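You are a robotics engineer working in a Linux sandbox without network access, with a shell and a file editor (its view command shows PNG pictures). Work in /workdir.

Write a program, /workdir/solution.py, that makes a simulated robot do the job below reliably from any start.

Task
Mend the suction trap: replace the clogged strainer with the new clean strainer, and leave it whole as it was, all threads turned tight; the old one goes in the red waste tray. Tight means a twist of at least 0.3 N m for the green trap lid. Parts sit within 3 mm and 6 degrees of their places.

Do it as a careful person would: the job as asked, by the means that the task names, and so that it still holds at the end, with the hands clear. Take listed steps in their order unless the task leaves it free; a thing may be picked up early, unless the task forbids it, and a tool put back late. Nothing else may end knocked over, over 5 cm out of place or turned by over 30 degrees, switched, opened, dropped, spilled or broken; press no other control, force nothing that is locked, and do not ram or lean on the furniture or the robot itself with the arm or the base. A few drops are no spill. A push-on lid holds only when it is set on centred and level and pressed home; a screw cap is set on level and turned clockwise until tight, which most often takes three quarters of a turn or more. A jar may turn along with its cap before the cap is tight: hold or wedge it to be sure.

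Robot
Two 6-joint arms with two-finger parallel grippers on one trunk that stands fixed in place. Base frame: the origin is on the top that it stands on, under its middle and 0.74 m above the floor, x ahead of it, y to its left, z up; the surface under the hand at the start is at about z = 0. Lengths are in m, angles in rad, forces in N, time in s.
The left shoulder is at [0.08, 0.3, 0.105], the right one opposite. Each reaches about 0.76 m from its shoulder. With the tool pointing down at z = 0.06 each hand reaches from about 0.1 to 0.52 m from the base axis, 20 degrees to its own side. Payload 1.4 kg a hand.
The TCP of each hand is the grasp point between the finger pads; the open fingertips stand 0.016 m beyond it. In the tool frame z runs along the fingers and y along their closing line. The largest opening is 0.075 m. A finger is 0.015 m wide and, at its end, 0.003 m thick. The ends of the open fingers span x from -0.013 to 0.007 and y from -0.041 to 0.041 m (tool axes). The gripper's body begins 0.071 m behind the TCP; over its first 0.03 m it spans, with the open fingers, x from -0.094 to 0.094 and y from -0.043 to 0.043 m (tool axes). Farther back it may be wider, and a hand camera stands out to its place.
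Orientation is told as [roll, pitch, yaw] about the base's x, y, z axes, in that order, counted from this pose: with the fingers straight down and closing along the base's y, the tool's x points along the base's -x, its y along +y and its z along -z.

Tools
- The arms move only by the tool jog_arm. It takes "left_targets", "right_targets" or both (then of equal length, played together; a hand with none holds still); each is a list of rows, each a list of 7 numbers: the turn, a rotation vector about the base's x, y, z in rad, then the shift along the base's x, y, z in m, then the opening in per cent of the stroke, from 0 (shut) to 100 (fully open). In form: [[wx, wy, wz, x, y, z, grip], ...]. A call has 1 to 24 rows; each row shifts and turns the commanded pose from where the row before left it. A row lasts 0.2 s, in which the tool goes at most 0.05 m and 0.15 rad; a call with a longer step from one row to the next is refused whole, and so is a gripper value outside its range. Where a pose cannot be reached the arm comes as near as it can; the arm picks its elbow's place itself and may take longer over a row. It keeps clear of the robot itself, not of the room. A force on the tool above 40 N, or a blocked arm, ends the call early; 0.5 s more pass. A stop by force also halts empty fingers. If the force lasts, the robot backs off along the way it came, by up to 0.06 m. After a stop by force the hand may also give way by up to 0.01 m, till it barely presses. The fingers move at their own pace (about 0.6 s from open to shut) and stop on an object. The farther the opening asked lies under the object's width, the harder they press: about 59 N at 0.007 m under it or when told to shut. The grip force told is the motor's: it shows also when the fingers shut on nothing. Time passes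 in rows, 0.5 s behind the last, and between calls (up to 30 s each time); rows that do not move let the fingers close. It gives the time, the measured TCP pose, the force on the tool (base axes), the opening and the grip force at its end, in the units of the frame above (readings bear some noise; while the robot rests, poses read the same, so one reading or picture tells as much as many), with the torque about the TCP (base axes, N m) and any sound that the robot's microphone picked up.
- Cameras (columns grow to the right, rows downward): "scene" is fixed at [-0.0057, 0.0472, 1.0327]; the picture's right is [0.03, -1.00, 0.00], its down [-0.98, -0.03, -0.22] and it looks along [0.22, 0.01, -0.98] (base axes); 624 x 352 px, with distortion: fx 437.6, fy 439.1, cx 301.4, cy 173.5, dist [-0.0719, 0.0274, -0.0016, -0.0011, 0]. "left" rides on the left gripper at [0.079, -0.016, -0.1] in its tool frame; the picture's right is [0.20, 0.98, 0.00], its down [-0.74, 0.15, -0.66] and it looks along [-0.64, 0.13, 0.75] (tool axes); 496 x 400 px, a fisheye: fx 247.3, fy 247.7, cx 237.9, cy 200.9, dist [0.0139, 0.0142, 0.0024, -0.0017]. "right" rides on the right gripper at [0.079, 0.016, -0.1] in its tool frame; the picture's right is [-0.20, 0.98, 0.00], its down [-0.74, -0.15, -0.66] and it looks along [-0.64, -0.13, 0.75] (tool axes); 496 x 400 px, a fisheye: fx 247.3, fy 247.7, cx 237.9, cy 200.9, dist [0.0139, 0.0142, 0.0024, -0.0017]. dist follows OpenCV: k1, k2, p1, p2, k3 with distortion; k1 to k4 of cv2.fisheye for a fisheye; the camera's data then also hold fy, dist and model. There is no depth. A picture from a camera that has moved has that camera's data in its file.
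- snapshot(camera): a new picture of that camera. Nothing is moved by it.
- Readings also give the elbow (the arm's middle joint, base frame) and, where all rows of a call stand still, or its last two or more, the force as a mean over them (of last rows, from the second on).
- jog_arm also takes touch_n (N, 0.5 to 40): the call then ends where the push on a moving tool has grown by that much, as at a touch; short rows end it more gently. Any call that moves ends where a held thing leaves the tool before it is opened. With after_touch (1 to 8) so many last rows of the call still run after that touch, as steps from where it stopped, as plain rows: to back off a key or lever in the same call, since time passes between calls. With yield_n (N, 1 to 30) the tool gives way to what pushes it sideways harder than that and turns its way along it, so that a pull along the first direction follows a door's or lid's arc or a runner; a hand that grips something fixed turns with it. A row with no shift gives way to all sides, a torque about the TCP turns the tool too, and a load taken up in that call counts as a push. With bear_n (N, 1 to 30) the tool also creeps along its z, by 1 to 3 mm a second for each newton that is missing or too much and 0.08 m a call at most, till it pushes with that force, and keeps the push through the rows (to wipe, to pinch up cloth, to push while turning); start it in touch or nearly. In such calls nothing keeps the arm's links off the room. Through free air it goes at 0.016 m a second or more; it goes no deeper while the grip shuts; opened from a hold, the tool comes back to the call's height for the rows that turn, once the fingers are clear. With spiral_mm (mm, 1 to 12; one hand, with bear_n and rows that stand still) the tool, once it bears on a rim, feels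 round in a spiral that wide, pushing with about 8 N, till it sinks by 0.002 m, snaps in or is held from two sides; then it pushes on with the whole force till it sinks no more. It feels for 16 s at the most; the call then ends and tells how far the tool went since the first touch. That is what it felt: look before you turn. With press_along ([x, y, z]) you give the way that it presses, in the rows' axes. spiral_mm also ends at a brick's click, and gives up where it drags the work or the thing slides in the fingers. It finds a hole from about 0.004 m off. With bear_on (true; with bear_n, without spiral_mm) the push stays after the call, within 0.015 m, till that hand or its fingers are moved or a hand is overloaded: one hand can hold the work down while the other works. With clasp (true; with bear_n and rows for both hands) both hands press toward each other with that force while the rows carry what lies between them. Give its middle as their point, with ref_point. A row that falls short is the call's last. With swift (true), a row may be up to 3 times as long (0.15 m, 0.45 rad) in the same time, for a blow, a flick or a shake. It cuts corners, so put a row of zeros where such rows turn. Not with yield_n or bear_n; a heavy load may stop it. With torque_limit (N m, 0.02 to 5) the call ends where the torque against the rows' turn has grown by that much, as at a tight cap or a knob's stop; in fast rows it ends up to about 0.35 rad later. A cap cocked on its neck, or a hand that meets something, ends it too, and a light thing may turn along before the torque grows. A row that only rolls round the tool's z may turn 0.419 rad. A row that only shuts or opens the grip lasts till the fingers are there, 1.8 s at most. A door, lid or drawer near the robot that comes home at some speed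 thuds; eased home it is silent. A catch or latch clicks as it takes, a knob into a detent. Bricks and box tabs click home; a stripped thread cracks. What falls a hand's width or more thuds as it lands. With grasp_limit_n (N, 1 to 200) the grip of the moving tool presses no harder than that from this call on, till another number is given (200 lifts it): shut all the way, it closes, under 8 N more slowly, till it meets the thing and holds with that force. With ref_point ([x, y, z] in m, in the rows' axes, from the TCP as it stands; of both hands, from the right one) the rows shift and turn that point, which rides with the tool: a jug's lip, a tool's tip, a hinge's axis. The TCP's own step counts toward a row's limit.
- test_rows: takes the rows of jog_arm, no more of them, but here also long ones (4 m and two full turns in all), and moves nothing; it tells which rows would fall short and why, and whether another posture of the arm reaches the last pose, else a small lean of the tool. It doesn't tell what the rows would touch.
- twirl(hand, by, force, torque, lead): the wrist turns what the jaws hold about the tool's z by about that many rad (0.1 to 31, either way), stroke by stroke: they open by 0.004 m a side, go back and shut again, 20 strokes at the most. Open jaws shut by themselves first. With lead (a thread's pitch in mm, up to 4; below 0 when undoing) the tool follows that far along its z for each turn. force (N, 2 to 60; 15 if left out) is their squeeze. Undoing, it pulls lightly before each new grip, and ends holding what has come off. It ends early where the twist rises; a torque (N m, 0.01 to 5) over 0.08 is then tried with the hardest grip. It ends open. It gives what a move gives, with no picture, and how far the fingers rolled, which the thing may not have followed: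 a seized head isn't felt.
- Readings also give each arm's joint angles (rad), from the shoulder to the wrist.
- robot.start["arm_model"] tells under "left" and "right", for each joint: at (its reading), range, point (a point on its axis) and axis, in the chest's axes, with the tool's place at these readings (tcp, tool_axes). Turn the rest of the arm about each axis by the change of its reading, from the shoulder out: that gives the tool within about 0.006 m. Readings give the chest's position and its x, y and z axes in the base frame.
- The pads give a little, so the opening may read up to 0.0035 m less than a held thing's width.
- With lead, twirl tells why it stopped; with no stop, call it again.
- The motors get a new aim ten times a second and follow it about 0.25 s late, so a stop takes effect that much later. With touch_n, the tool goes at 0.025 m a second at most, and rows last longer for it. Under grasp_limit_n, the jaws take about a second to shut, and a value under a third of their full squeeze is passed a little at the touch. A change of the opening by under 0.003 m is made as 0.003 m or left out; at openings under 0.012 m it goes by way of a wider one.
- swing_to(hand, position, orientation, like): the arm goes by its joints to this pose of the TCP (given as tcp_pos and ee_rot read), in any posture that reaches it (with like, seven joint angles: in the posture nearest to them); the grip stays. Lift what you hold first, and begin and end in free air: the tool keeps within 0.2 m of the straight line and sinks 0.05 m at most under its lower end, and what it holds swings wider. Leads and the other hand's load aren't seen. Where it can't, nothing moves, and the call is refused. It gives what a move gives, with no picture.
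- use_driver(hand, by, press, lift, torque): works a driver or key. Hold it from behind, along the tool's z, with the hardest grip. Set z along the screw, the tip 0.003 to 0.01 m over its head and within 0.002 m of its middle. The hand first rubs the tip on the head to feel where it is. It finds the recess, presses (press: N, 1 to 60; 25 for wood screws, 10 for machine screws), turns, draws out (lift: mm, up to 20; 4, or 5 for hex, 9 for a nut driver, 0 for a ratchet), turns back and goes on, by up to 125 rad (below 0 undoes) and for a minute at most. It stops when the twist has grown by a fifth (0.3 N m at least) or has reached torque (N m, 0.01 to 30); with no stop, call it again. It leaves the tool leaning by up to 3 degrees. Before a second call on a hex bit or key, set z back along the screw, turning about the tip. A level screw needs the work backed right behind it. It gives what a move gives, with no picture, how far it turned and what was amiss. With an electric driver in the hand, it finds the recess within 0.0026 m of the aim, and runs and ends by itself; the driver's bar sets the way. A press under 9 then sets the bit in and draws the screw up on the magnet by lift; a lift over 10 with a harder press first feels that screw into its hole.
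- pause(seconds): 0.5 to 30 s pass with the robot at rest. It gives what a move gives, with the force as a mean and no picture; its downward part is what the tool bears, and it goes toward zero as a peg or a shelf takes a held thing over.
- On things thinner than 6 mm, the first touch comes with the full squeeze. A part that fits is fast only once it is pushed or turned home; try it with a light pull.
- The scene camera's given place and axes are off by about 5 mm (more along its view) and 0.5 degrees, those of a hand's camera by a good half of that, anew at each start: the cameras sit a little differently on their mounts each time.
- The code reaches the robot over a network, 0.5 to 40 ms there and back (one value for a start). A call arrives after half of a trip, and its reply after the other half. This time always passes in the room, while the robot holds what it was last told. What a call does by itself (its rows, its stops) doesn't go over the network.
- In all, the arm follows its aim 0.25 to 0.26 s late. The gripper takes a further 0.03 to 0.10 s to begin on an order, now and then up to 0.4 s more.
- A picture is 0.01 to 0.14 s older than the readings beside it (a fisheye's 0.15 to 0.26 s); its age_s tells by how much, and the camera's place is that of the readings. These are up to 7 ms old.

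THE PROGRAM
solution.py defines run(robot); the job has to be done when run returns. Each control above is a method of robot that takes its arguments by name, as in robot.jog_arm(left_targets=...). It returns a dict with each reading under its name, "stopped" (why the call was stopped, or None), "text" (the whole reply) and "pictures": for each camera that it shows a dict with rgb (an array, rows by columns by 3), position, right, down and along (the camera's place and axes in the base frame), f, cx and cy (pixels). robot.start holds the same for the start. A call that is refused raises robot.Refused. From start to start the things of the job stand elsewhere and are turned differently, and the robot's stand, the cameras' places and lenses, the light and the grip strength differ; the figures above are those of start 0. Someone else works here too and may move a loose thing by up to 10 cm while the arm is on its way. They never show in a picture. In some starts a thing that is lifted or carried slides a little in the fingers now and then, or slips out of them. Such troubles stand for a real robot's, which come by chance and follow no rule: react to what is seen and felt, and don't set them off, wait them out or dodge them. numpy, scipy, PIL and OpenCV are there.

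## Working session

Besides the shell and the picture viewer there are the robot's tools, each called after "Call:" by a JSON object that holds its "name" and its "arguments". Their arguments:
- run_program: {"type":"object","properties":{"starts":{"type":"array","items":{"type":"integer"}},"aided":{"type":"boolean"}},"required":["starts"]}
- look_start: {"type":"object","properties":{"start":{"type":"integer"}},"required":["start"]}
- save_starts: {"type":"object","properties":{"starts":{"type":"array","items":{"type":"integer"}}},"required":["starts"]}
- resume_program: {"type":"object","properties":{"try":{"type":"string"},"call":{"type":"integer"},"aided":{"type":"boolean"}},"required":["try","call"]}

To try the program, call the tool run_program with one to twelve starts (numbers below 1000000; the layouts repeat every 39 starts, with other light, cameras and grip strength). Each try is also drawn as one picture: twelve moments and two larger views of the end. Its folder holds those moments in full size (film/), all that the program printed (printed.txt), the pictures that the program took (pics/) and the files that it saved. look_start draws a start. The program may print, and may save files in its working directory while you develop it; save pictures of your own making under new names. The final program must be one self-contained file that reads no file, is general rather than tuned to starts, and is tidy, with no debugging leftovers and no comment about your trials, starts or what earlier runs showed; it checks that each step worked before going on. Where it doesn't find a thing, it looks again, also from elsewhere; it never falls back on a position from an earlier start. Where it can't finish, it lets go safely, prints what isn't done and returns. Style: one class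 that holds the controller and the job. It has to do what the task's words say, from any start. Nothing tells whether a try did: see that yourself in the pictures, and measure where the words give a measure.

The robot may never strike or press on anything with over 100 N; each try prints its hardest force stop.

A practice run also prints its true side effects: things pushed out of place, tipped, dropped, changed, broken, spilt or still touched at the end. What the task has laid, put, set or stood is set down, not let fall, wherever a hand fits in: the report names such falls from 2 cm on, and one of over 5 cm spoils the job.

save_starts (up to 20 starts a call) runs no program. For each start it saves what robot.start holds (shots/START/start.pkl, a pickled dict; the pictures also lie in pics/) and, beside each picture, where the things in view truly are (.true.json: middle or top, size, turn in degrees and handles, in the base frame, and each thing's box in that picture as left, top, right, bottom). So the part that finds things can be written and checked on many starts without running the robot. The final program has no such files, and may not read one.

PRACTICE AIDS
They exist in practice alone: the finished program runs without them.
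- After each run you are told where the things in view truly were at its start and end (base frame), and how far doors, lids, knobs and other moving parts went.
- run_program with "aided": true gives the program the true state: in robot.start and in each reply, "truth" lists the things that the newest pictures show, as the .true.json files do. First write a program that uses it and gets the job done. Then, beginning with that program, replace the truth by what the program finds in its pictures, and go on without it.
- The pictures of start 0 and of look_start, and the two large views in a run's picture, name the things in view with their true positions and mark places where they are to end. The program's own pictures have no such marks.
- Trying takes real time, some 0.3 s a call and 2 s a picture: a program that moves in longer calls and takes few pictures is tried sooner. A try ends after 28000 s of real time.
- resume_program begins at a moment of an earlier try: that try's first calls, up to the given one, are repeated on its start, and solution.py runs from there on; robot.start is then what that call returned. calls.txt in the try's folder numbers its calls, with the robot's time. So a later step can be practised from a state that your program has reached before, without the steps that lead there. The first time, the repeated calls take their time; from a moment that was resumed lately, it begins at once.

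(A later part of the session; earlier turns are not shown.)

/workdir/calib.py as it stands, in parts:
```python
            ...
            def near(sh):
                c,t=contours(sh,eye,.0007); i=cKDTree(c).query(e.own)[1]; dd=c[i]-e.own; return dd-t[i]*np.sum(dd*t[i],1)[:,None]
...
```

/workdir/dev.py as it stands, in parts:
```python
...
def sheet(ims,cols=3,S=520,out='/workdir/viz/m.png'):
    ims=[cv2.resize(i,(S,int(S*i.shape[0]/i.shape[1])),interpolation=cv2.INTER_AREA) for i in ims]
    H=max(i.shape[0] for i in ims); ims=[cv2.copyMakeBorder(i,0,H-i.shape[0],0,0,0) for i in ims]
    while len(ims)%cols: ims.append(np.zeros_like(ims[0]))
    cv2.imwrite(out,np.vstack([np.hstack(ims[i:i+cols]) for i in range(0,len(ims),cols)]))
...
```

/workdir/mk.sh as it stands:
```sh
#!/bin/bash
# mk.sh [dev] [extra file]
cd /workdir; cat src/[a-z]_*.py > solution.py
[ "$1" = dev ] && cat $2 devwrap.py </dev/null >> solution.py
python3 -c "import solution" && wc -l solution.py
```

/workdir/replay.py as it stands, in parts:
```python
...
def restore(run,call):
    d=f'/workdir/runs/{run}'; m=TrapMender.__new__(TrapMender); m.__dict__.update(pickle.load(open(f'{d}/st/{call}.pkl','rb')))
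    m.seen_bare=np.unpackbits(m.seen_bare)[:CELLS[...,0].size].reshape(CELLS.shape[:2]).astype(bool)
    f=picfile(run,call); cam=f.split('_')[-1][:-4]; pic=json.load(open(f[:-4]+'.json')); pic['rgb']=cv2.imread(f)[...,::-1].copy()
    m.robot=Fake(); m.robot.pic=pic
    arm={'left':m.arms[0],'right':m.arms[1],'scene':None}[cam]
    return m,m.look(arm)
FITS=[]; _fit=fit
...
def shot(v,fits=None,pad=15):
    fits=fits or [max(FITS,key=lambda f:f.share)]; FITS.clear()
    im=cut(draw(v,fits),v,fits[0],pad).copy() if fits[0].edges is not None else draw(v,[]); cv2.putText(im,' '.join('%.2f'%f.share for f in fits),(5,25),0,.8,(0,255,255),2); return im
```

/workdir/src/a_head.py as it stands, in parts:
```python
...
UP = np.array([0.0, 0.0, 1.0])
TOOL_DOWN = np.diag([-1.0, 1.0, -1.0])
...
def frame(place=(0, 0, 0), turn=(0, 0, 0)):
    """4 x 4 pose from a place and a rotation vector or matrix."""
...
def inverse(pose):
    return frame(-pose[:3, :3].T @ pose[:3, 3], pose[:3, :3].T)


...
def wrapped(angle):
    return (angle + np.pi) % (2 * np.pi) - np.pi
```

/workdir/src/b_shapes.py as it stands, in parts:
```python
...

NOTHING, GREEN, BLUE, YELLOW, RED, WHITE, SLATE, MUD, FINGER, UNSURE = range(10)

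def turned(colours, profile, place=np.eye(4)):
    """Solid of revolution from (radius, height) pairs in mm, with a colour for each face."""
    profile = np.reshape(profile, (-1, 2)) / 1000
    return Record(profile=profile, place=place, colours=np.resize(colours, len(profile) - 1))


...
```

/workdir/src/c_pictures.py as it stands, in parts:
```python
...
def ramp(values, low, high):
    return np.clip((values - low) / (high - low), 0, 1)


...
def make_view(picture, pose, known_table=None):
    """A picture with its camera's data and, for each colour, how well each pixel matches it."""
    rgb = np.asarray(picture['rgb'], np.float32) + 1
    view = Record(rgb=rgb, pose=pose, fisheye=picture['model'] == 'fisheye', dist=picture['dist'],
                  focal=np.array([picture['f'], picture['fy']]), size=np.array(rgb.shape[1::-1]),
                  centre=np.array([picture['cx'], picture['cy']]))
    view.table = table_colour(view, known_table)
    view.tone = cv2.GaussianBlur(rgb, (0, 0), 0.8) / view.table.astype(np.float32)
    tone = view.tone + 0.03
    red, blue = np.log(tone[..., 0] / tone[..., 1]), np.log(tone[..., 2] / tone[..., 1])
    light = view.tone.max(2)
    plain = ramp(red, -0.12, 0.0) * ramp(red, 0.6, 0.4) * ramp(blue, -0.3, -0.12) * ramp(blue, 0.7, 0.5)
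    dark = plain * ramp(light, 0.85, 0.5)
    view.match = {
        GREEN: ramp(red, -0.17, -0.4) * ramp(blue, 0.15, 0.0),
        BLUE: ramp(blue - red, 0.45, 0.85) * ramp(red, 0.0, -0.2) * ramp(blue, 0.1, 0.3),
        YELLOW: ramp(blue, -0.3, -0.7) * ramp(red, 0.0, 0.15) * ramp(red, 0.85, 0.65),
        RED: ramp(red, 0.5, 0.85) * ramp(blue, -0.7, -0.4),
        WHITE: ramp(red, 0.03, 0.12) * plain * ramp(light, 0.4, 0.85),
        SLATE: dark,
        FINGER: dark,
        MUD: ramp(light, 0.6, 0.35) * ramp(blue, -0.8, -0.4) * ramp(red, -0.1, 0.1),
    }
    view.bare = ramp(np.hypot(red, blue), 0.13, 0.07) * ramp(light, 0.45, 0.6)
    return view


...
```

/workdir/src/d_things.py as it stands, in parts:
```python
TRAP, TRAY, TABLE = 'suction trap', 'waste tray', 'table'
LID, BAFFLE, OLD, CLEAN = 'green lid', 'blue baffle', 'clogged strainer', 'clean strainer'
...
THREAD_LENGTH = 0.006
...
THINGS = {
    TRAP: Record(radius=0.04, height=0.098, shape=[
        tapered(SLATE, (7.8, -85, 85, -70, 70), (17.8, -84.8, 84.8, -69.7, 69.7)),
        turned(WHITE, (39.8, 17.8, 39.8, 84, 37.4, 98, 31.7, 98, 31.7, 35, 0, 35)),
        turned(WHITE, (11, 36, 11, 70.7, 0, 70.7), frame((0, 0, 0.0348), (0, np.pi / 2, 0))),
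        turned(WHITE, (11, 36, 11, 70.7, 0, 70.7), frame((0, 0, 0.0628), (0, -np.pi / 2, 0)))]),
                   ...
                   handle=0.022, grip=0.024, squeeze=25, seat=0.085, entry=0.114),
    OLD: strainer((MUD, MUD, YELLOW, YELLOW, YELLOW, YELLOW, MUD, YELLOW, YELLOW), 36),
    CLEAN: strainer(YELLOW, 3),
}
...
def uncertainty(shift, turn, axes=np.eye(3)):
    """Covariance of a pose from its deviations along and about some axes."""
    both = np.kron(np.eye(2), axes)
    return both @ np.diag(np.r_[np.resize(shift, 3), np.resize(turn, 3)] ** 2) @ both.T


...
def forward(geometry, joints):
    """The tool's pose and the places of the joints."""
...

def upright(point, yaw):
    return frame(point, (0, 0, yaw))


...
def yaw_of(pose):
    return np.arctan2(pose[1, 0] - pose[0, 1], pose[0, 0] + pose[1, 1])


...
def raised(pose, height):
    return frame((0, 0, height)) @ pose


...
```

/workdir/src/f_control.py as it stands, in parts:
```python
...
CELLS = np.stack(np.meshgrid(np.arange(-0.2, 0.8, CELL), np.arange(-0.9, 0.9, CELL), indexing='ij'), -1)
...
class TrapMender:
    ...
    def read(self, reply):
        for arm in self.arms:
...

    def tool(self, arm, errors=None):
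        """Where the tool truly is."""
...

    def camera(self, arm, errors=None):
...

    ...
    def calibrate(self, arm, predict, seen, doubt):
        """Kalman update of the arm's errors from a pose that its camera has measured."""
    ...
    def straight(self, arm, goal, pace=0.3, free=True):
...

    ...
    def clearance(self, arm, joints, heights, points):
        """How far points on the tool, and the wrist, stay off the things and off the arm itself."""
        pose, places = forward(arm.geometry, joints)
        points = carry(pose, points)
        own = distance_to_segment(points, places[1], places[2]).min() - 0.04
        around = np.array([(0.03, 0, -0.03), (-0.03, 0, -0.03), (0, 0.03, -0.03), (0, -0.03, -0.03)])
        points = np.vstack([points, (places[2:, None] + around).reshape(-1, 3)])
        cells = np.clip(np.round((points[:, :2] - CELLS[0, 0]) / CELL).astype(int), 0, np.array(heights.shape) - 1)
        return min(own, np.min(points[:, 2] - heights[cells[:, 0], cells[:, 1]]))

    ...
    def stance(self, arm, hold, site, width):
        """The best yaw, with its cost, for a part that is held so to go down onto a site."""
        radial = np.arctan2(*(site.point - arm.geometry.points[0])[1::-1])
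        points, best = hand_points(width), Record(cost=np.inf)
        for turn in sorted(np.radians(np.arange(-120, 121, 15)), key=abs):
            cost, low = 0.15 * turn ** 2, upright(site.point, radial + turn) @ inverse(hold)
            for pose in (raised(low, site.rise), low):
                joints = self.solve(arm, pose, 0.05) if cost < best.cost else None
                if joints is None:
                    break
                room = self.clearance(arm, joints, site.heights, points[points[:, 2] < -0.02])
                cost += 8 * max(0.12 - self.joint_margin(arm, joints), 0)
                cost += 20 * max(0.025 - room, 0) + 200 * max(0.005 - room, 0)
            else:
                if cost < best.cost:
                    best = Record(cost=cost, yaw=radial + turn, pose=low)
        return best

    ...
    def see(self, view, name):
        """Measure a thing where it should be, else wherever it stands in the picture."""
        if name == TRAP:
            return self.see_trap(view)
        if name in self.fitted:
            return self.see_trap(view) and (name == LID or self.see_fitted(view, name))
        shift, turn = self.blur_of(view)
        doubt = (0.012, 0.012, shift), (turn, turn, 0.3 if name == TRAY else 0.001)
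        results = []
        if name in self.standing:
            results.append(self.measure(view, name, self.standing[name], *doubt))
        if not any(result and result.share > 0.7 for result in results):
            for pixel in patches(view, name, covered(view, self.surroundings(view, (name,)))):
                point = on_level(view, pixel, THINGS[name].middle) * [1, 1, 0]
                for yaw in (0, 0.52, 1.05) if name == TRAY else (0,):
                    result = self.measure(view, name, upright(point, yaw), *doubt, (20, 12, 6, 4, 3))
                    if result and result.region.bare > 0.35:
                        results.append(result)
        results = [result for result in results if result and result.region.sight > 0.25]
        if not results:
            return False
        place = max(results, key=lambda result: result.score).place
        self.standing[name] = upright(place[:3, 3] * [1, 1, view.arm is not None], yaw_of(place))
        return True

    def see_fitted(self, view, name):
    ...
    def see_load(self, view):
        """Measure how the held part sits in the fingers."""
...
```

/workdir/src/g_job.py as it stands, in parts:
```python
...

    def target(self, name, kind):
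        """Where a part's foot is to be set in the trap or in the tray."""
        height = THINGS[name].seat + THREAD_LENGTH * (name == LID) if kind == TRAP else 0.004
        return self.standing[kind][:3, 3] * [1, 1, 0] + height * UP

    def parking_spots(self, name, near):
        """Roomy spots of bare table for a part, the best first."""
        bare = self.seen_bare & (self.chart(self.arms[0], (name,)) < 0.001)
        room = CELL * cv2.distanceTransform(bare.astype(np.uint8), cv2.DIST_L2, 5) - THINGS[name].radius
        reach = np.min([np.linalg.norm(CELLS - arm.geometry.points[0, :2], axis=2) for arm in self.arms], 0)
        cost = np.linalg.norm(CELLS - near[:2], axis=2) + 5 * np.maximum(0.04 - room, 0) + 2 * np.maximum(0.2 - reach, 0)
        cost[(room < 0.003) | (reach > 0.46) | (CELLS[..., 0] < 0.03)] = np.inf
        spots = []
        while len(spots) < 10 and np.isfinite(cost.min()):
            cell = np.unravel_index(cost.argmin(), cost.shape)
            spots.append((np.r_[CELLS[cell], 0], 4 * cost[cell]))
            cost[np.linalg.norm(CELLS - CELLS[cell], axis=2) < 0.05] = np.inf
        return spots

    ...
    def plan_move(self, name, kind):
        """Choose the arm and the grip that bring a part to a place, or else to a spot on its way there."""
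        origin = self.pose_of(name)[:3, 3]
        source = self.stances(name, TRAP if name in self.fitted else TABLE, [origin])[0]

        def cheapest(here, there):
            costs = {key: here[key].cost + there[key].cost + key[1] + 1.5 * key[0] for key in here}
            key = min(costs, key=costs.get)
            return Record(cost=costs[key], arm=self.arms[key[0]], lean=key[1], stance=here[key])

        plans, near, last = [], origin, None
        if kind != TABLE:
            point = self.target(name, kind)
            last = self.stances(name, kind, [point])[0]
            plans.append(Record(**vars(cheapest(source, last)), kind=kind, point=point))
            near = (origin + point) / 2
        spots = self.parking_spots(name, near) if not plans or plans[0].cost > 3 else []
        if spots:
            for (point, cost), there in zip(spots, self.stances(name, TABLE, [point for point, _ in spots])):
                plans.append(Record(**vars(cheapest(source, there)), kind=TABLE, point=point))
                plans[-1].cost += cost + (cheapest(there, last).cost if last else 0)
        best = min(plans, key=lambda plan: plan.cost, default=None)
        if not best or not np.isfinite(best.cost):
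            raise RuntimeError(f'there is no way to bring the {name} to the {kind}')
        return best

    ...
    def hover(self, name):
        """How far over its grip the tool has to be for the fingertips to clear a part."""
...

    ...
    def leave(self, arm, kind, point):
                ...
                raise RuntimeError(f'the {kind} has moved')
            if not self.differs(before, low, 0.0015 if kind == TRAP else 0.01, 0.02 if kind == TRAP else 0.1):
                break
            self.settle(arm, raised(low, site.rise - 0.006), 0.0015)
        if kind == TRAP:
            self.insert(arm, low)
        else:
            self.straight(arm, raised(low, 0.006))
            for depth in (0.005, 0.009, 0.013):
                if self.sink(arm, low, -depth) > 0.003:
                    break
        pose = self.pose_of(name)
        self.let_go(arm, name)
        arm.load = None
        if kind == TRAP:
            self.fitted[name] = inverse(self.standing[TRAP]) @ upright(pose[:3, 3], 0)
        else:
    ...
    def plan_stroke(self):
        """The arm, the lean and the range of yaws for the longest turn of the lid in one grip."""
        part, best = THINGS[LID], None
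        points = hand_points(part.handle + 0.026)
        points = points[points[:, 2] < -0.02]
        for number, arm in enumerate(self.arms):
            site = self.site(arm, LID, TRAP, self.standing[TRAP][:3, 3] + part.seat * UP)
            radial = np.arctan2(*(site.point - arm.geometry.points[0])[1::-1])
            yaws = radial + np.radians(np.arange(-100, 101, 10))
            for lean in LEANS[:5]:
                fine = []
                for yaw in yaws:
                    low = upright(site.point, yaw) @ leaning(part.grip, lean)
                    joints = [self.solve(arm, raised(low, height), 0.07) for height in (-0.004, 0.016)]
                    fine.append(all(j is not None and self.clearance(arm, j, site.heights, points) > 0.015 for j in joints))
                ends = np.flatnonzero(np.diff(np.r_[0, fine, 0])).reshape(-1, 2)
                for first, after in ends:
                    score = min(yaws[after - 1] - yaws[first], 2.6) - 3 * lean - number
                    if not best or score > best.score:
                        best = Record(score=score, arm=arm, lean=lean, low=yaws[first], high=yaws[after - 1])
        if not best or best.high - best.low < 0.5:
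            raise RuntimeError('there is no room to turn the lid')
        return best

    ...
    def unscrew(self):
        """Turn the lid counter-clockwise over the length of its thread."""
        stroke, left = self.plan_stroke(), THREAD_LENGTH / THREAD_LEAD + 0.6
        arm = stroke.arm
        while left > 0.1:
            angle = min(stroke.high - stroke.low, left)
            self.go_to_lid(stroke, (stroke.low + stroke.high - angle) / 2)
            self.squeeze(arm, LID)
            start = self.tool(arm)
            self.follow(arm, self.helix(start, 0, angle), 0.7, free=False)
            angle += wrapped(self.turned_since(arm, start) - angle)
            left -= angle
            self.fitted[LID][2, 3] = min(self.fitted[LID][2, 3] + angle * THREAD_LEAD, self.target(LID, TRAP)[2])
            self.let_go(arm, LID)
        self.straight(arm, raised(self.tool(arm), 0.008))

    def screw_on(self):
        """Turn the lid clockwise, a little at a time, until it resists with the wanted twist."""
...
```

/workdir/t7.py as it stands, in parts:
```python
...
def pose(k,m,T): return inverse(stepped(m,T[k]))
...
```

```bash
cd /workdir && cat runs/011_start0/log.txt | cut -c1-190 | tail -120; cat t14.py
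```

```text
  16   29.4  travel left to [161 58 180] miss [-0.8 0.5 0.1 -3.2 1.2 17.9] room [35.0 35.0 35.5]
  17   29.4  PIC left
  17   29.4  see_trap True 0.99/0.85/1.00 at [189 50 0] tilt 0.0 err [-4.5 -0.1 0.0] ttilt 0 yaw -58.0/-58.0
  17   29.4 unscrew 
  17   29.4  plan_stroke left lean 0 -2.84 0.65
  19   34.3  travel left to [189 50 166] miss [0.6 -2.1 0.1 -2.3 -4.9 -4.3] room [38.1 22.0 22.0]
  20   34.3  PIC left
  20   34.3  see_trap True 0.98/0.85/1.00 at [188 50 0] tilt 0.0 err [-5.7 -0.0 0.0] ttilt 0 yaw -57.3/-58.0
  20   34.3  see green lid True  at [188 50 85] tilt 0.0 err [-5.7 -0.0 -0.5] ttilt 0 rel [0.0 0.0 -0.5]
  22   36.9  settle [-0.7 0.3 -0.1 2.0 -3.2 -0.3]
  24   38.6  PIC left
  24   38.6  see_trap True 0.97/0.86/0.98 at [188 50 0] tilt 0.0 err [-5.7 -0.4 -0.0] ttilt 0 yaw -57.3/-58.0
  24   38.6  see green lid True  at [188 50 85] tilt 0.0 err [-5.7 -0.4 -0.5] ttilt 0 rel [0.0 0.0 -0.5]
  26   41.0  settle [-0.5 0.2 -0.1 1.1 -1.0 -3.1]
  30   52.1  PIC left
  30   52.1  see_trap True 0.84/0.95/0.99 at [187 51 0] tilt 0.0 err [-7.2 0.9 0.0] ttilt 0 yaw -57.2/-58.0
  30   52.1  see green lid True  at [187 51 85] tilt 0.0 err [-7.2 0.9 -0.5] ttilt 0 rel [0.0 0.0 -0.5]
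  35   57.9  settle [-0.5 0.4 0.6 -1.7 0.9 -1.6]
  37   60.9  squeeze 0.043 F[-1 1 -1] M[0.20 -0.02 0.07] 34.7
  40   76.7  follow yaw 0.659 [-1.1 -2.8 0.8 -4.5 4.9 -0.4] F[4 -4 2] M[0.01 0.08 -0.12]
  47   92.1  PIC left
  47   92.1  see_trap True 0.87/0.94/0.99 at [187 51 0] tilt 0.0 err [-6.7 1.0 0.0] ttilt 0 yaw -57.3/-58.0
  47   92.1  see green lid True  at [187 51 87] tilt 0.0 err [-6.7 1.0 -0.3] ttilt 0 rel [0.0 0.0 -0.3]
  49   94.7  settle [-0.0 -0.3 -0.0 -2.2 1.9 1.4]
  51   97.3  squeeze 0.0428 F[-1 4 0] M[0.03 -0.09 -0.03] 33.8
  54  113.1  follow yaw 0.642 [-0.8 -1.0 1.8 -3.2 -2.4 14.7] F[2 -2 0] M[-0.48 -0.22 -0.09]
  60  127.3  PIC left
  60  127.3  see_trap True 0.82/0.94/0.99 at [187 51 0] tilt 0.0 err [-6.8 1.1 0.0] ttilt 0 yaw -57.4/-58.0
  60  127.3  see green lid True  at [187 51 89] tilt 0.0 err [-6.8 1.1 -0.1] ttilt 0 rel [0.0 0.0 -0.1]
  62  129.7  settle [0.1 -0.0 0.2 -0.8 2.7 1.9]
  64  132.3  squeeze 0.043 F[0 -1 2] M[0.17 0.00 0.02] 35.2
  67  146.5  follow yaw 0.436 [-1.5 0.3 1.2 -0.9 -3.3 2.8] F[2 -5 0] M[0.03 0.04 -0.05]
  70  150.1 move green lid table
  70  150.1  plan_move left lean 6 cost 0.81 table [340 125 0]
  70  150.1  take green lid 
  73  159.2   travel left to [187 51 172] miss [0.1 0.3 0.5 0.3 -4.3 -10.0] room [5.2 5.2 21.5]
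  74  159.2   PIC left
  74  159.2   see_trap True 0.97/0.88/0.98 at [188 51 0] tilt 0.0 err [-6.5 0.9 0.0] ttilt 0 yaw -57.5/-58.0
  74  159.2   see green lid True  at [188 51 91] tilt 0.0 err [-6.5 -0.1 -0.5] ttilt 0 rel [0.0 -1.0 -0.5]
  75  160.6   settle [-0.2 -0.7 -0.4 -8.7 1.2 5.3]
  77  162.3   PIC left
  77  162.3   see_trap True 0.94/0.87/0.97 at [188 51 0] tilt 0.0 err [-6.4 1.0 0.0] ttilt 0 yaw -57.4/-58.0
  77  162.3   see green lid True  at [188 51 91] tilt 0.0 err [-6.4 0.0 -0.5] ttilt 0 rel [0.0 -1.0 -0.5]
  78  163.6   settle [0.6 0.1 0.8 -1.8 -3.7 5.4]
  80  166.4   squeeze 0.0428 F[-0 1 2] M[0.02 0.09 -0.04] 34.8
  83  169.6   PIC left
  83  169.6   see_load True 0.94/0.95/0.93 at [188 50 130] tilt 0.3 err [-6.5 1.1 -0.8] ttilt 0 rel [-0.1 0.1 -0.8] grip [-0.1 0.0 -0.8] axis [-5.7 -0.1]
  83  169.6  leave left table
  84  173.8   travel left to [340 125 89] miss [-0.5 -2.1 -0.1 -3.7 2.9 0.3] room [23.8 23.3 50.0]
  85  173.8   PIC left
  85  173.8   see_load True 0.98/0.97/0.93 at [341 127 50] tilt 0.2 err [-7.5 2.3 -2.2] ttilt 0 rel [-1.1 1.3 -2.2] grip [-0.0 0.1 -1.0] axis [-5.8 -0.1]
  87  177.6   sink -5 above 2.7 xy [-1.1 1.6] F[1 -1 6] M[0.15 -0.04 0.09]
  88  178.7   sink -9 above 6.4 xy [-0.8 1.6] F[3 -2 10] M[0.29 -0.07 0.02]
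  92  183.1   PIC left
  92  183.1   see green lid True 0.96/0.96/1.00 at [339 128 -2] tilt 0.0 err [-8.1 3.8 -2.9] ttilt 0 rel [-1.7 2.8 -2.9]
  92  183.1 move blue baffle table
  92  183.1  plan_move left lean 0 cost 0.76 table [95 -95 0]
  92  183.1  take blue baffle 
  94  188.9   travel left to [188 51 157] miss [1.9 1.5 -1.0 6.7 -5.6 -0.9] room [31.1 22.0 22.0]
  95  188.9   PIC left
  95  188.9   see_trap True 0.94/0.76/0.79 at [188 51 0] tilt 0.0 err [-6.2 1.0 0.0] ttilt 0 yaw -57.5/-58.0
  95  188.9   see blue baffle True 1.00/0.92/0.94 at [188 51 87] tilt 0.6 err [-5.9 0.9 1.9] ttilt 0 rel [0.2 -0.1 1.9]
  96  190.4   settle [-0.2 0.1 -0.2 -2.4 -4.0 6.7]
  98  192.4   PIC left
  98  192.4   see_trap True 0.93/0.78/0.75 at [188 50 0] tilt 0.0 err [-6.0 0.4 0.0] ttilt 0 yaw -57.5/-58.0
  98  192.4   see blue baffle True 0.91/0.89/0.88 at [188 51 87] tilt 0.8 err [-6.4 0.7 2.4] ttilt 0 rel [-0.4 0.3 2.4]
 101  195.9   settle [-0.0 0.3 0.3 1.9 -2.2 2.4]
 103  199.0   squeeze 0.0221 F[-0 -0 2] M[0.00 -0.10 0.02] 22.0
 106  202.0   PIC left
 106  202.0   see_load True 0.96/0.89/0.87 at [186 50 125] tilt 2.2 err [-8.1 1.6 2.7] ttilt 0 rel [-2.1 1.1 2.7] grip [0.8 -0.2 -0.4] axis [2.5 -0.6]
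 106  202.0  leave left table
 107  205.8   travel left to [95 -96 74] miss [-1.7 -0.5 -0.2 2.1 1.9 -2.9] room [25.0 19.0 50.0]
 108  205.8   PIC left
 108  205.8   see_load True 1.00/0.90/0.87 at [97 -95 50] tilt 0.4 err [-7.4 -0.8 5.7] ttilt 3 rel [-1.3 -1.3 5.7] grip [0.5 -0.3 0.0] axis [2.6 -0.8]
 110  209.6   sink -5 above 10.8 xy [-0.9 0.7] F[0 -5 9] M[0.04 -0.09 0.01]
 114  214.1   PIC left
 114  214.1   see blue baffle True 1.00/0.92/1.00 at [95 -92 8] tilt 0.0 err [-7.4 1.3 7.5] ttilt 0 rel [-1.3 0.9 7.5]
 114  214.1 move clogged strainer waste tray
 114  214.1  plan_move left lean 36 cost 0.63 waste tray [361 -175 4]
 114  214.1  take clogged strainer 
 116  219.2   travel left to [188 50 152] miss [1.0 -2.4 -4.0 -4.6 7.7 -4.7] room [30.1 21.8 21.8]
 117  219.2   PIC left
 117  219.2   see_trap True 0.93/0.69/0.45 at [189 51 0] tilt 0.0 err [-5.4 1.3 0.0] ttilt 0 yaw -57.7/-58.0
 117  219.2   see clogged strainer True 0.82/0.83/0.46 at [189 50 36] tilt 1.7 err [-5.7 1.8 0.8] ttilt 0 rel [-0.3 0.5 0.8]
 120  222.9   settle [0.7 1.5 -0.0 5.0 -3.3 3.6]
 122  224.9   PIC left
 122  224.9   see_trap True 0.86/0.70/0.60 at [189 51 0] tilt 0.0 err [-5.0 1.1 0.0] ttilt 0 yaw -57.4/-58.0
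 122  224.9   see clogged strainer True 0.84/0.83/0.22 at [190 49 34] tilt 1.9 err [-5.1 1.4 -1.7] ttilt 0 rel [-0.0 0.3 -1.7]
 125  228.4   settle [0.2 0.5 -0.1 2.4 -0.8 2.3]
 127  231.7   squeeze 0.013 F[1 0 1] M[-0.03 0.01 -0.01] 25.1
 130  235.9   PIC left
 130  235.9   see_load True 0.47/0.73/0.97 0.45/0.73/0.97 x 0.47/0.73/0.97 x 0.47/0.73/0.97 at [189 47 110] tilt 3.4 err [-5.7 2.1 -0.7] ttilt 0 rel [-0.7 1.0 -0.7] grip [1.7 -0.1 -1.6] axis
 130  235.9  leave left waste tray
 130  235.9   !! leave the clogged strainer cannot be set down as it is held
 130  235.9  !! move the clogged strainer cannot be set down as it is held
 130  235.9 Traceback (most recent call last):
  File "solution.py", line 1492, in run
    try: _run(_Spy(robot))
         ~~~~^^^^^^^^^^^^^
  File "solution.py", line 1400, in run
    TrapMender(robot).mend()
    ~~~~~~~~~~~~~~~~~~~~~~^^
  File "solution.py", line 1389, in mend
    self.move(OLD, TRAY)
    ~~~~~~~~~^^^^^^^^^^^
  File "solution.py", line 1444, in g
    try: r=f(m,*a,**k)
           ~^^^^^^^^^^
  File "solution.py", line 1264, in move
    self.leave(plan.arm, plan.kind, plan.point)
    ~~~~~~~~~~^^^^^^^^^^^^^^^^^^^^^^^^^^^^^^^^^
  File "solution.py", line 1444, in g
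    try: r=f(m,*a,**k)
           ~^^^^^^^^^^
  File "solution.py", line 1211, in leave
    raise RuntimeError(f'the {name} cannot be set down as it is held')
RuntimeError: the clogged strainer cannot be set down as it is held

 130  235.9 left errors [-8.3 -3.7 17.6 27.6 10.7 10.5 -2.3 -1.9 0.9 4.9 1.1 0.2 189.0 51.1 -1002.1] lag [-8.0 4.0 5.3 -22.9 -4.5 -11.1 4.7 11.1 13.5 10.3 10.0 8.3]
 130  235.9 right errors [0.0 0.0 0.0 0.0 0.0 0.0 -3.6 -3.8 1.3 0.1 0.4 0.4 0.0 0.0 0.0] lag [4.5 -1.3 -1.6 -1.4 -2.6 5.3 6.1 14.5 10.2 8.0 11.5 8.9]
from replay import *
ims=[]
m,v=restore('011_start0',130); m.see_load(v); ims.append(shot(v))
ims+= [cv2.cvtColor((cv2.resize(v.match[c][40:240,140:340],(520,520))*255).astype(np.uint8),cv2.COLOR_GRAY2BGR) for c in (YELLOW,MUD)]
for c in (117,122): m,v=restore('011_start0',c); m.see(v,OLD); ims.append(shot(v,FITS[:]))
m,v=restore('011_start0',108); m.see_load(v); ims.append(shot(v))
sheet(ims,3,480)
```

```bash
cd /workdir && cat >> replay.py <<'E'
import dev; dev.fit=fit
E
python3 t14.py && echo OK
```

```text
OK
```

View /workdir/viz/m.png

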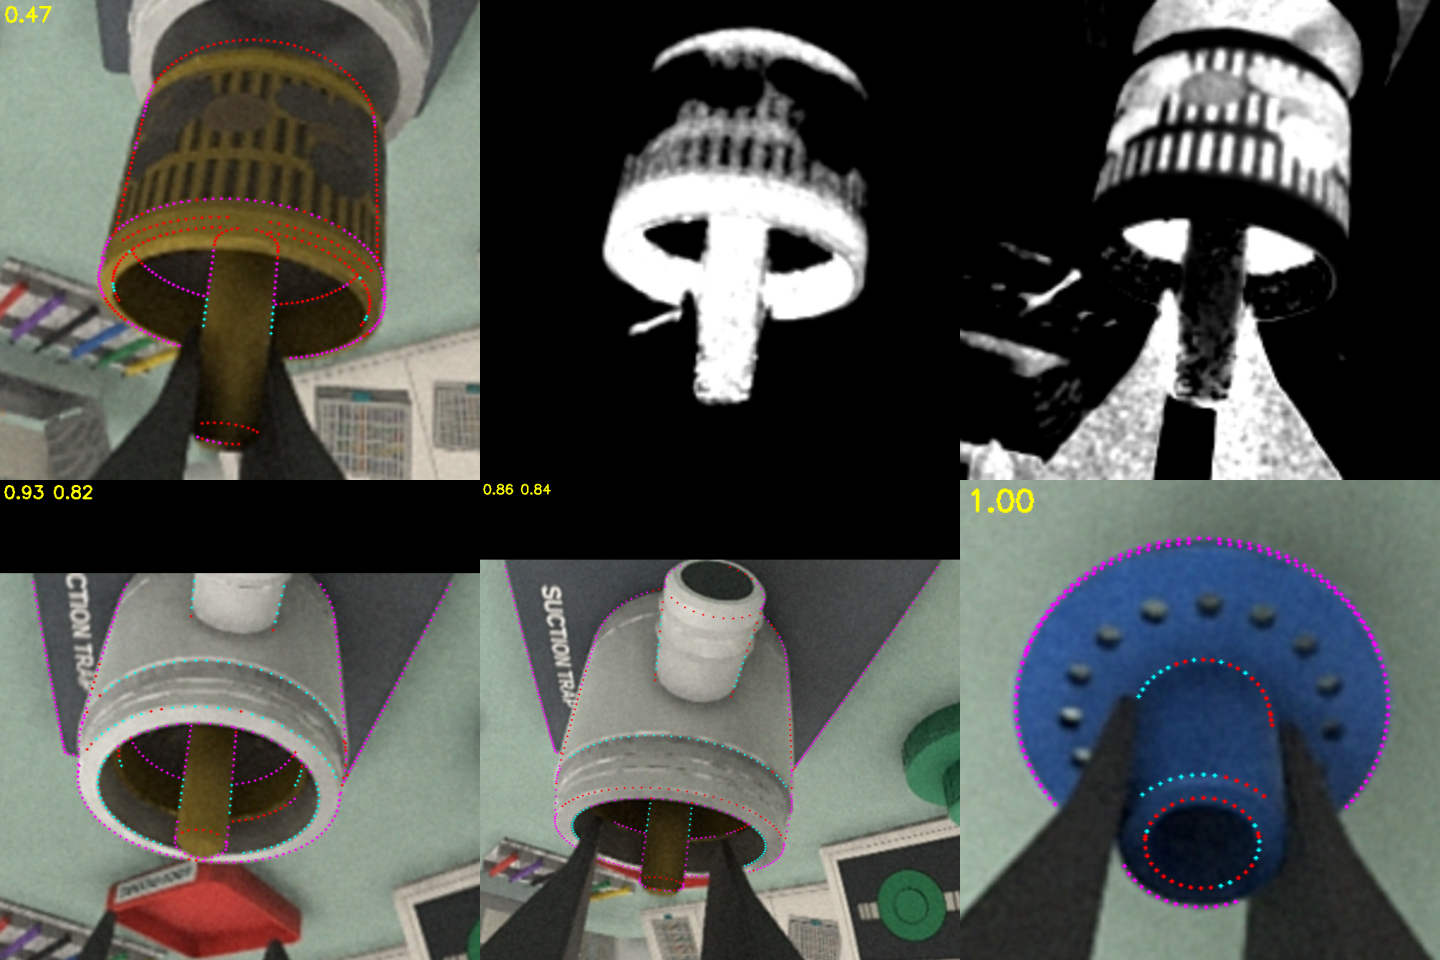

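```bash
cd /workdir && cat calib.py; cat > t15.py <<'E'
from replay import *
m,v=restore('011_start0',130)
im=np.clip(v.rgb*1.9,0,255).astype(np.uint8)[...,::-1][30:230,150:350]
cv2.imwrite('viz/m.png',cv2.resize(im,None,fx=5,fy=5,interpolation=cv2.INTER_CUBIC))
E
python3 t15.py && echo OK
```

```text
from dev import *
from scipy.spatial import cKDTree
def calibrate(data,make,P,sig,iters=4,quiet=False):
    """data: records with view,pose,doubt,others"""
    P=dict(P); keys=[k for k in sig]; P0=dict(P)
    for it in range(iters):
        H=np.diag([1/sig[k]**2 for k in keys]); g=np.array([(P0[k]-P[k])/sig[k]**2 for k in keys]); sh=make(**P); ms=[]
        for d in data:
            f=fit(d.view,sh,d.pose,d.doubt,d.others,reaches=(30,20,14,8,4,3) if it==0 else (6,4,3)); d.fit=f
            if f.share<.35: continue
            d.pose=f.pose; e=f.edges; pts=carry(f.pose,e.own); A=pixel_rates(d.view,pts,e.normals,f.pose[:3,3])
            eye=inverse(f.pose)[:3,3]; pitch=max(.001,3*np.linalg.norm(f.pose[:3,3])/d.view.focal[0]); B=[]
            def near(sh):
                c,t=contours(sh,eye,.0007); i=cKDTree(c).query(e.own)[1]; dd=c[i]-e.own; return dd-t[i]*np.sum(dd*t[i],1)[:,None]
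            b=near(sh)
            for k in keys:
                dd=(near(make(**{**P,k:P[k]+.1}))-b)/.1
                dd[np.linalg.norm(dd,axis=1)>.002]=0
                B.append(np.sum(A[:,:3]*(dd@f.pose[:3,:3].T),1))
            B=np.array(B).T; W=e.weights[:,None]; K=np.linalg.inv(A.T@(W*A)+np.linalg.inv(d.doubt)); C=B.T@(W*A)
            H+=B.T@(W*B)-C@K@C.T; g+=B.T@(e.weights*e.miss)-C@K@A.T@(e.weights*e.miss); ms.append((f.share,np.median(abs(e.miss[~e.crease]))))
        x=np.linalg.solve(H,g)
        for k,v in zip(keys,x): P[k]+=v
        print(it,len(ms),np.mean(ms,0),{k:round(float(P[k]),2) for k in keys})
    return P
def loose(t=.02,r=.1): return np.diag([t*t]*3+[r*r]*3)
def truepose(t,h):
    return frame(np.array(t['centre'])-[0,0,h/2],[0,0,np.radians(t['yaw'])])
MOUNT={}
def mount_of(sn,st):
    G=[]
    for s in sn:
        v=make_view(s.pic,campose(s.pic)); m=inverse(toolpose(s.read))@v.pose
        f=fit(v,gripper_shape(s.read['left_width']),inverse(m),np.diag([.003**2]*3+[.005**2]*3),reaches=(16,10,6,5))
        G.append(np.r_[gap(m,inverse(f.pose)),f.share])
    G=np.array(G); print('mount',st,np.median(G,0)*1000,(np.percentile(G,84,0)-np.percentile(G,16,0))*500)
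    return stepped(m,np.median(G,0)[:6])
def closed(pb=0,qx=85,qy=70,pt=6,px=85,py=70,rb=38,zl=85,zs=104,rs=44,rk=22,zk=128,rp=11,zp=50,lp=75,zq=50,lq=75,rq=11,ch=1.5,rs0=44):
    side=lambda s,z: frame((0,0,z/1000),(0,s*np.pi/2,0))
    return [tapered(SLATE,(pb,-qx,qx,-qy,qy),(pt,-px,px,-py,py)),turned(WHITE,(rb,pt,rb,zl)),
      turned(WHITE,(rp,36,rp,lp,0,lp),side(1,zp)),turned(WHITE,(rq,36,rq,lq,0,lq),side(-1,zq)),
      turned(GREEN,(0,zl,rs0,zl,rs,zs,rk,zs,rk,zk,0,zk))]
OK
```

View /workdir/viz/m.png

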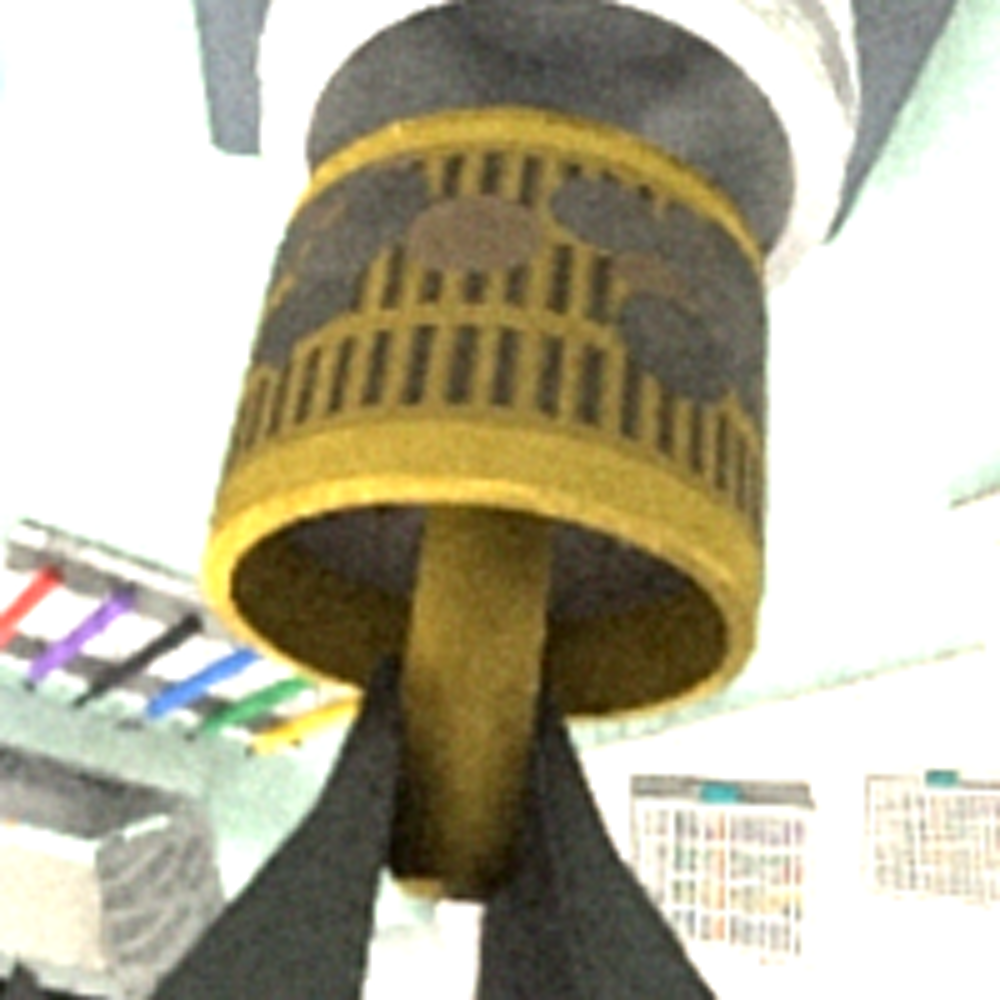

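```bash
cd /workdir && cat > ed.py <<'E'
import sys
def sub(f,a,b,n=1):
    p='/workdir/src/'+[x for x in __import__('os').listdir('/workdir/src') if x.startswith(f+'_')][0]; s=open(p).read()
    assert s.count(a)>=1 and (n==0 or s.count(a)==n),(f,s.count(a),a[:80]); open(p,'w').write(s.replace(a,b))
def method(f,name,new):
    """replace a whole method/function"""
    import re,os
    p='/workdir/src/'+[x for x in os.listdir('/workdir/src') if x.startswith(f+'_')][0]; s=open(p).read()
    m=re.search(r'^( *)(@staticmethod\n *)?def '+name+r'\(',s,re.M); assert m,name; ind=len(m.group(1))
    lines=s[m.start():].split('\n'); k=2 if m.group(2) else 1
    while k<len(lines) and (not lines[k].strip() or len(lines[k])-len(lines[k].lstrip())>ind): k+=1
    while not lines[k-1].strip(): k-=1
    rest=lines[k:]
    if not new.strip():
        while rest and not rest[0].strip(): rest=rest[1:]
        open(p,'w').write(s[:m.start()]+'\n'.join(rest)); return
    open(p,'w').write(s[:m.start()]+new.strip('\n')+'\n'+'\n'.join(rest))
E
cat > p1.py <<'E'
from ed import *
sub('b','SLATE, MUD, FINGER','SLATE, MESH, FINGER')
sub('c','''    view.match = {
''','''    yellow = ramp(blue, -0.3, -0.7) * ramp(red, 0.0, 0.15) * ramp(red, 0.85, 0.65)
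    view.match = {
''')
sub('c','YELLOW: ramp(blue, -0.3, -0.7) * ramp(red, 0.0, 0.15) * ramp(red, 0.85, 0.65),','YELLOW: yellow,')
sub('c','MUD: ramp(light, 0.6, 0.35) * ramp(blue, -0.8, -0.4) * ramp(red, -0.1, 0.1),','MESH: np.maximum(yellow, ramp(light, 0.6, 0.35) * ramp(red, -0.1, 0.1)),')
method('d','strainer','''
def strainer(floor):
    """A strainer: a basket with a stem in its middle, filled with dirt up to the floor's height."""
    shape = [turned((YELLOW, YELLOW, MESH, YELLOW, YELLOW, YELLOW, MESH, YELLOW, YELLOW),
                    (0, 0, 30, 0, 30, 6, 30, 43, 30, 50, 27.5, 50, 27.5, floor, 7, floor, 7, 79, 0, 79))]
    return Record(shape=shape, colour=YELLOW, radius=0.03, height=0.079, middle=0.035,
                  handle=0.014, grip=0.071, squeeze=25, seat=0.035, entry=0.098)
''')
sub('d','strainer((MUD, MUD, YELLOW, YELLOW, YELLOW, YELLOW, MUD, YELLOW, YELLOW), 36)','strainer(36)')
sub('d','strainer(YELLOW, 3)','strainer(3)')
# reach margin
sub('d','''def upright(point, yaw):''','''def stretch(places):
    """How far the arm falls short of being stretched out."""
    upper, fore = places[2] - places[1], places[3] - places[2]
    return np.linalg.norm(upper) + np.linalg.norm(fore) - np.linalg.norm(upper + fore)


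def upright(point, yaw):''')
sub('f','''                cost += 20 * max(0.025''','''                cost += 100 * max(0.035 - stretch(forward(arm.geometry, joints)[1]), 0)
                cost += 20 * max(0.025''')
sub('f','''        points = np.vstack([points, (places[2:, None] + around).reshape(-1, 3)])''','''        links = np.vstack([np.linspace(places[2], places[3], 5), places[4:]])
        points = np.vstack([points, (links[:, None] + around).reshape(-1, 3)])''')
sub('f','"""How far points on the tool, and the wrist, stay off','"""How far points on the tool, and the forearm, stay off')
sub('f','''        place = max(results, key=lambda result: result.score).place
        self.standing[name] = upright(place[:3, 3] * [1, 1, view.arm is not None], yaw_of(place))
        return True
''','''        best = max(results, key=lambda result: result.score)
        if view.arm:
            self.calibrate_on_table(view, best)
        place = view.pose @ best.pose
        self.standing[name] = upright(place[:3, 3] * [1, 1, view.arm is not None], yaw_of(place))
        return True

    def calibrate_on_table(self, view, result):
        """Learn the arm's errors from the height and tilt at which a thing that stands on the table is seen."""
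        arm, level = view.arm, upright(result.place[:3, 3] * [1, 1, 0], yaw_of(result.place))
        arm.doubt += np.diag([0.0007] * 6 + [0] * 9) ** 2
        self.calibrate(arm, lambda errors: inverse(self.camera(arm, errors)) @ level, result.pose,
                       result.doubt + uncertainty((1, 1, 0.001), (0.01, 0.01, 1), view.pose[:3, :3].T))
        view.pose = self.camera(arm)
''')
method('g','target','''
    def target(self, name, kind):
        """Where a part's foot is to be set in the trap or in the tray."""
        height = THINGS[name].seat + THREAD_LENGTH * (name == LID) if kind == TRAP else 0.004
        return self.standing[kind][:3, 3] + height * UP
''')
sub('g','''        cost = np.linalg.norm(CELLS - near[:2], axis=2) + 5 * np.maximum(0.04 - room, 0) + 2 * np.maximum(0.2 - reach, 0)
''','''        cost = np.linalg.norm(CELLS - near[:2], axis=2) + 5 * np.maximum(0.04 - room, 0)
        cost += 2 * np.maximum(0.2 - np.minimum(reach, np.linalg.norm(CELLS, axis=2)), 0)
''')
sub('g','plans[0].cost > 3 else','plans[0].cost > 2 else')
sub('g','for depth in (0.005, 0.009, 0.013):','for depth in np.arange(0.004, 0.025, 0.004):')
sub('g','np.arange(-100, 101, 10)','np.arange(-90, 91, 10)')
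sub('g','''        now = yaw + wrapped(yaw_of(self.tool(arm) @ frame(turn=TOOL_DOWN)) - (stroke.low + stroke.high) / 2) \\
            + (stroke.low + stroke.high) / 2 - yaw
''','''        middle = (stroke.low + stroke.high) / 2
        now = middle + wrapped(yaw_of(self.tool(arm) @ frame(turn=TOOL_DOWN)) - middle)
''')
sub('g','''        self.straight(arm, raised(self.tool(arm), 0.008))

    def screw_on''','''        self.straight(arm, raised(self.tool(arm), self.hover(LID)))

    def screw_on''')
E
python3 p1.py && cat > t16.py <<'E'
from replay import *
ims=[]
for c in (130,):
    m,v=restore('011_start0',c); m.see_load(v); ims.append(shot(v))
for c in (117,122): m,v=restore('011_start0',c); m.see(v,OLD); ims.append(shot(v,FITS[1:]))
sheet(ims,3,480)
E
python3 t16.py && ./mk.sh dev && tail -5 runs/011_start0/calls.txt
```

```text
1519 solution.py
126 230.8 s jog_arm
127 231.7 s jog_arm
128 233.0 s jog_arm
129 235.9 s jog_arm
130 235.9 s snapshot
```

Call:
{"name": "run_program", "arguments": {"starts": [26], "aided": true}}

```text
start 26: the program ran to its end; ended at 253 s after 146 calls; force stops 0; side effects: sx old is still touched; picture: runs/012_start26/film.png
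truly, at the start (base frame, m): suction trap middle [0.39, 0.052, 0.049], turned -121.0 degrees; clean strainer middle [0.135, 0.019, 0.04], turned -131.0 degrees; green trap lid middle [0.39, 0.052, 0.107], turned -121.0 degrees; red waste tray top [0.265, -0.179, 0.004], turned -97.0 degrees; yellow probe middle [0.391, -0.382, 0.019], turned -90.0 degrees; green plugger middle [0.359, -0.382, 0.019], turned -90.0 degrees; blue mirror middle [0.327, -0.387, 0.019], turned -90.0 degrees; instrument rest middle [0.31, -0.368, 0.01], turned -90.0 degrees; black spatula middle [0.295, -0.386, 0.019], turned -90.0 degrees; purple burnisher middle [0.263, -0.382, 0.019], turned -90.0 degrees; red waste tray middle [0.265, -0.179, 0.014], turned -97.0 degrees; red scaler middle [0.231, -0.382, 0.019], turned -90.0 degrees; leaflet middle [0.624, -0.28, 0.133], turned -90.0 degrees; leaflet middle [0.649, 0.168, 0.133], turned -92.0 degrees; large cassette lid middle [0.437, -0.61, 0.125], turned to 112.0 degrees (shut 0.0, open 112.0); large steel cassette middle [0.31, -0.61, 0.018], turned -90.0 degrees
truly, at the end (base frame, m): suction trap middle [0.39, 0.052, 0.049], turned -121.0 degrees; clean strainer middle [0.135, 0.019, 0.04], turned -131.0 degrees; green trap lid middle [0.25, 0.145, 0.022], turned 80.0 degrees; clogged strainer middle [0.251, -0.206, 0.09], turned -154.0 degrees; red waste tray top [0.265, -0.179, 0.004], turned -97.0 degrees; red waste tray middle [0.265, -0.179, 0.014], turned -97.0 degrees; purple burnisher middle [0.263, -0.382, 0.019], turned -90.0 degrees; red scaler middle [0.231, -0.382, 0.019], turned -90.0 degrees; black spatula middle [0.295, -0.386, 0.019], turned -90.0 degrees; blue mirror middle [0.327, -0.387, 0.019],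 turned -90.0 degrees; instrument rest middle [0.31, -0.368, 0.01], turned -90.0 degrees; green plugger middle [0.359, -0.382, 0.019], turned -90.0 degrees; yellow probe middle [0.391, -0.382, 0.019], turned -90.0 degrees; large steel cassette middle [0.31, -0.61, 0.018], turned -90.0 degrees; large cassette lid middle [0.437, -0.61, 0.125], turned to 112.0 degrees (shut 0.0, open 112.0); leaflet middle [0.624, -0.28, 0.133], turned -90.0 degrees
truly, parts that move: large cassette lid turns from 0 (shut) to 112 (open) degrees: 112 at the start, 112 to 112 on the way, 112 at the end
Trying again: the waste tray has moved.
leave(plan.arm, plan.kind, plan.point)
    ~~~~~~~~~~^^^^^^^^^^^^^^^^^^^^^^^^^^^^^^^^^
  File "solution.py", line 1466, in g
    try: r=f(m,*a,**k)
           ~^^^^^^^^^^
  File "solution.py", line 1246, in leave
    raise RuntimeError(f'the {kind} has moved')
RuntimeError: the waste tray has moved

calls 146 pics 29 clock 252.5 cpu 11
```

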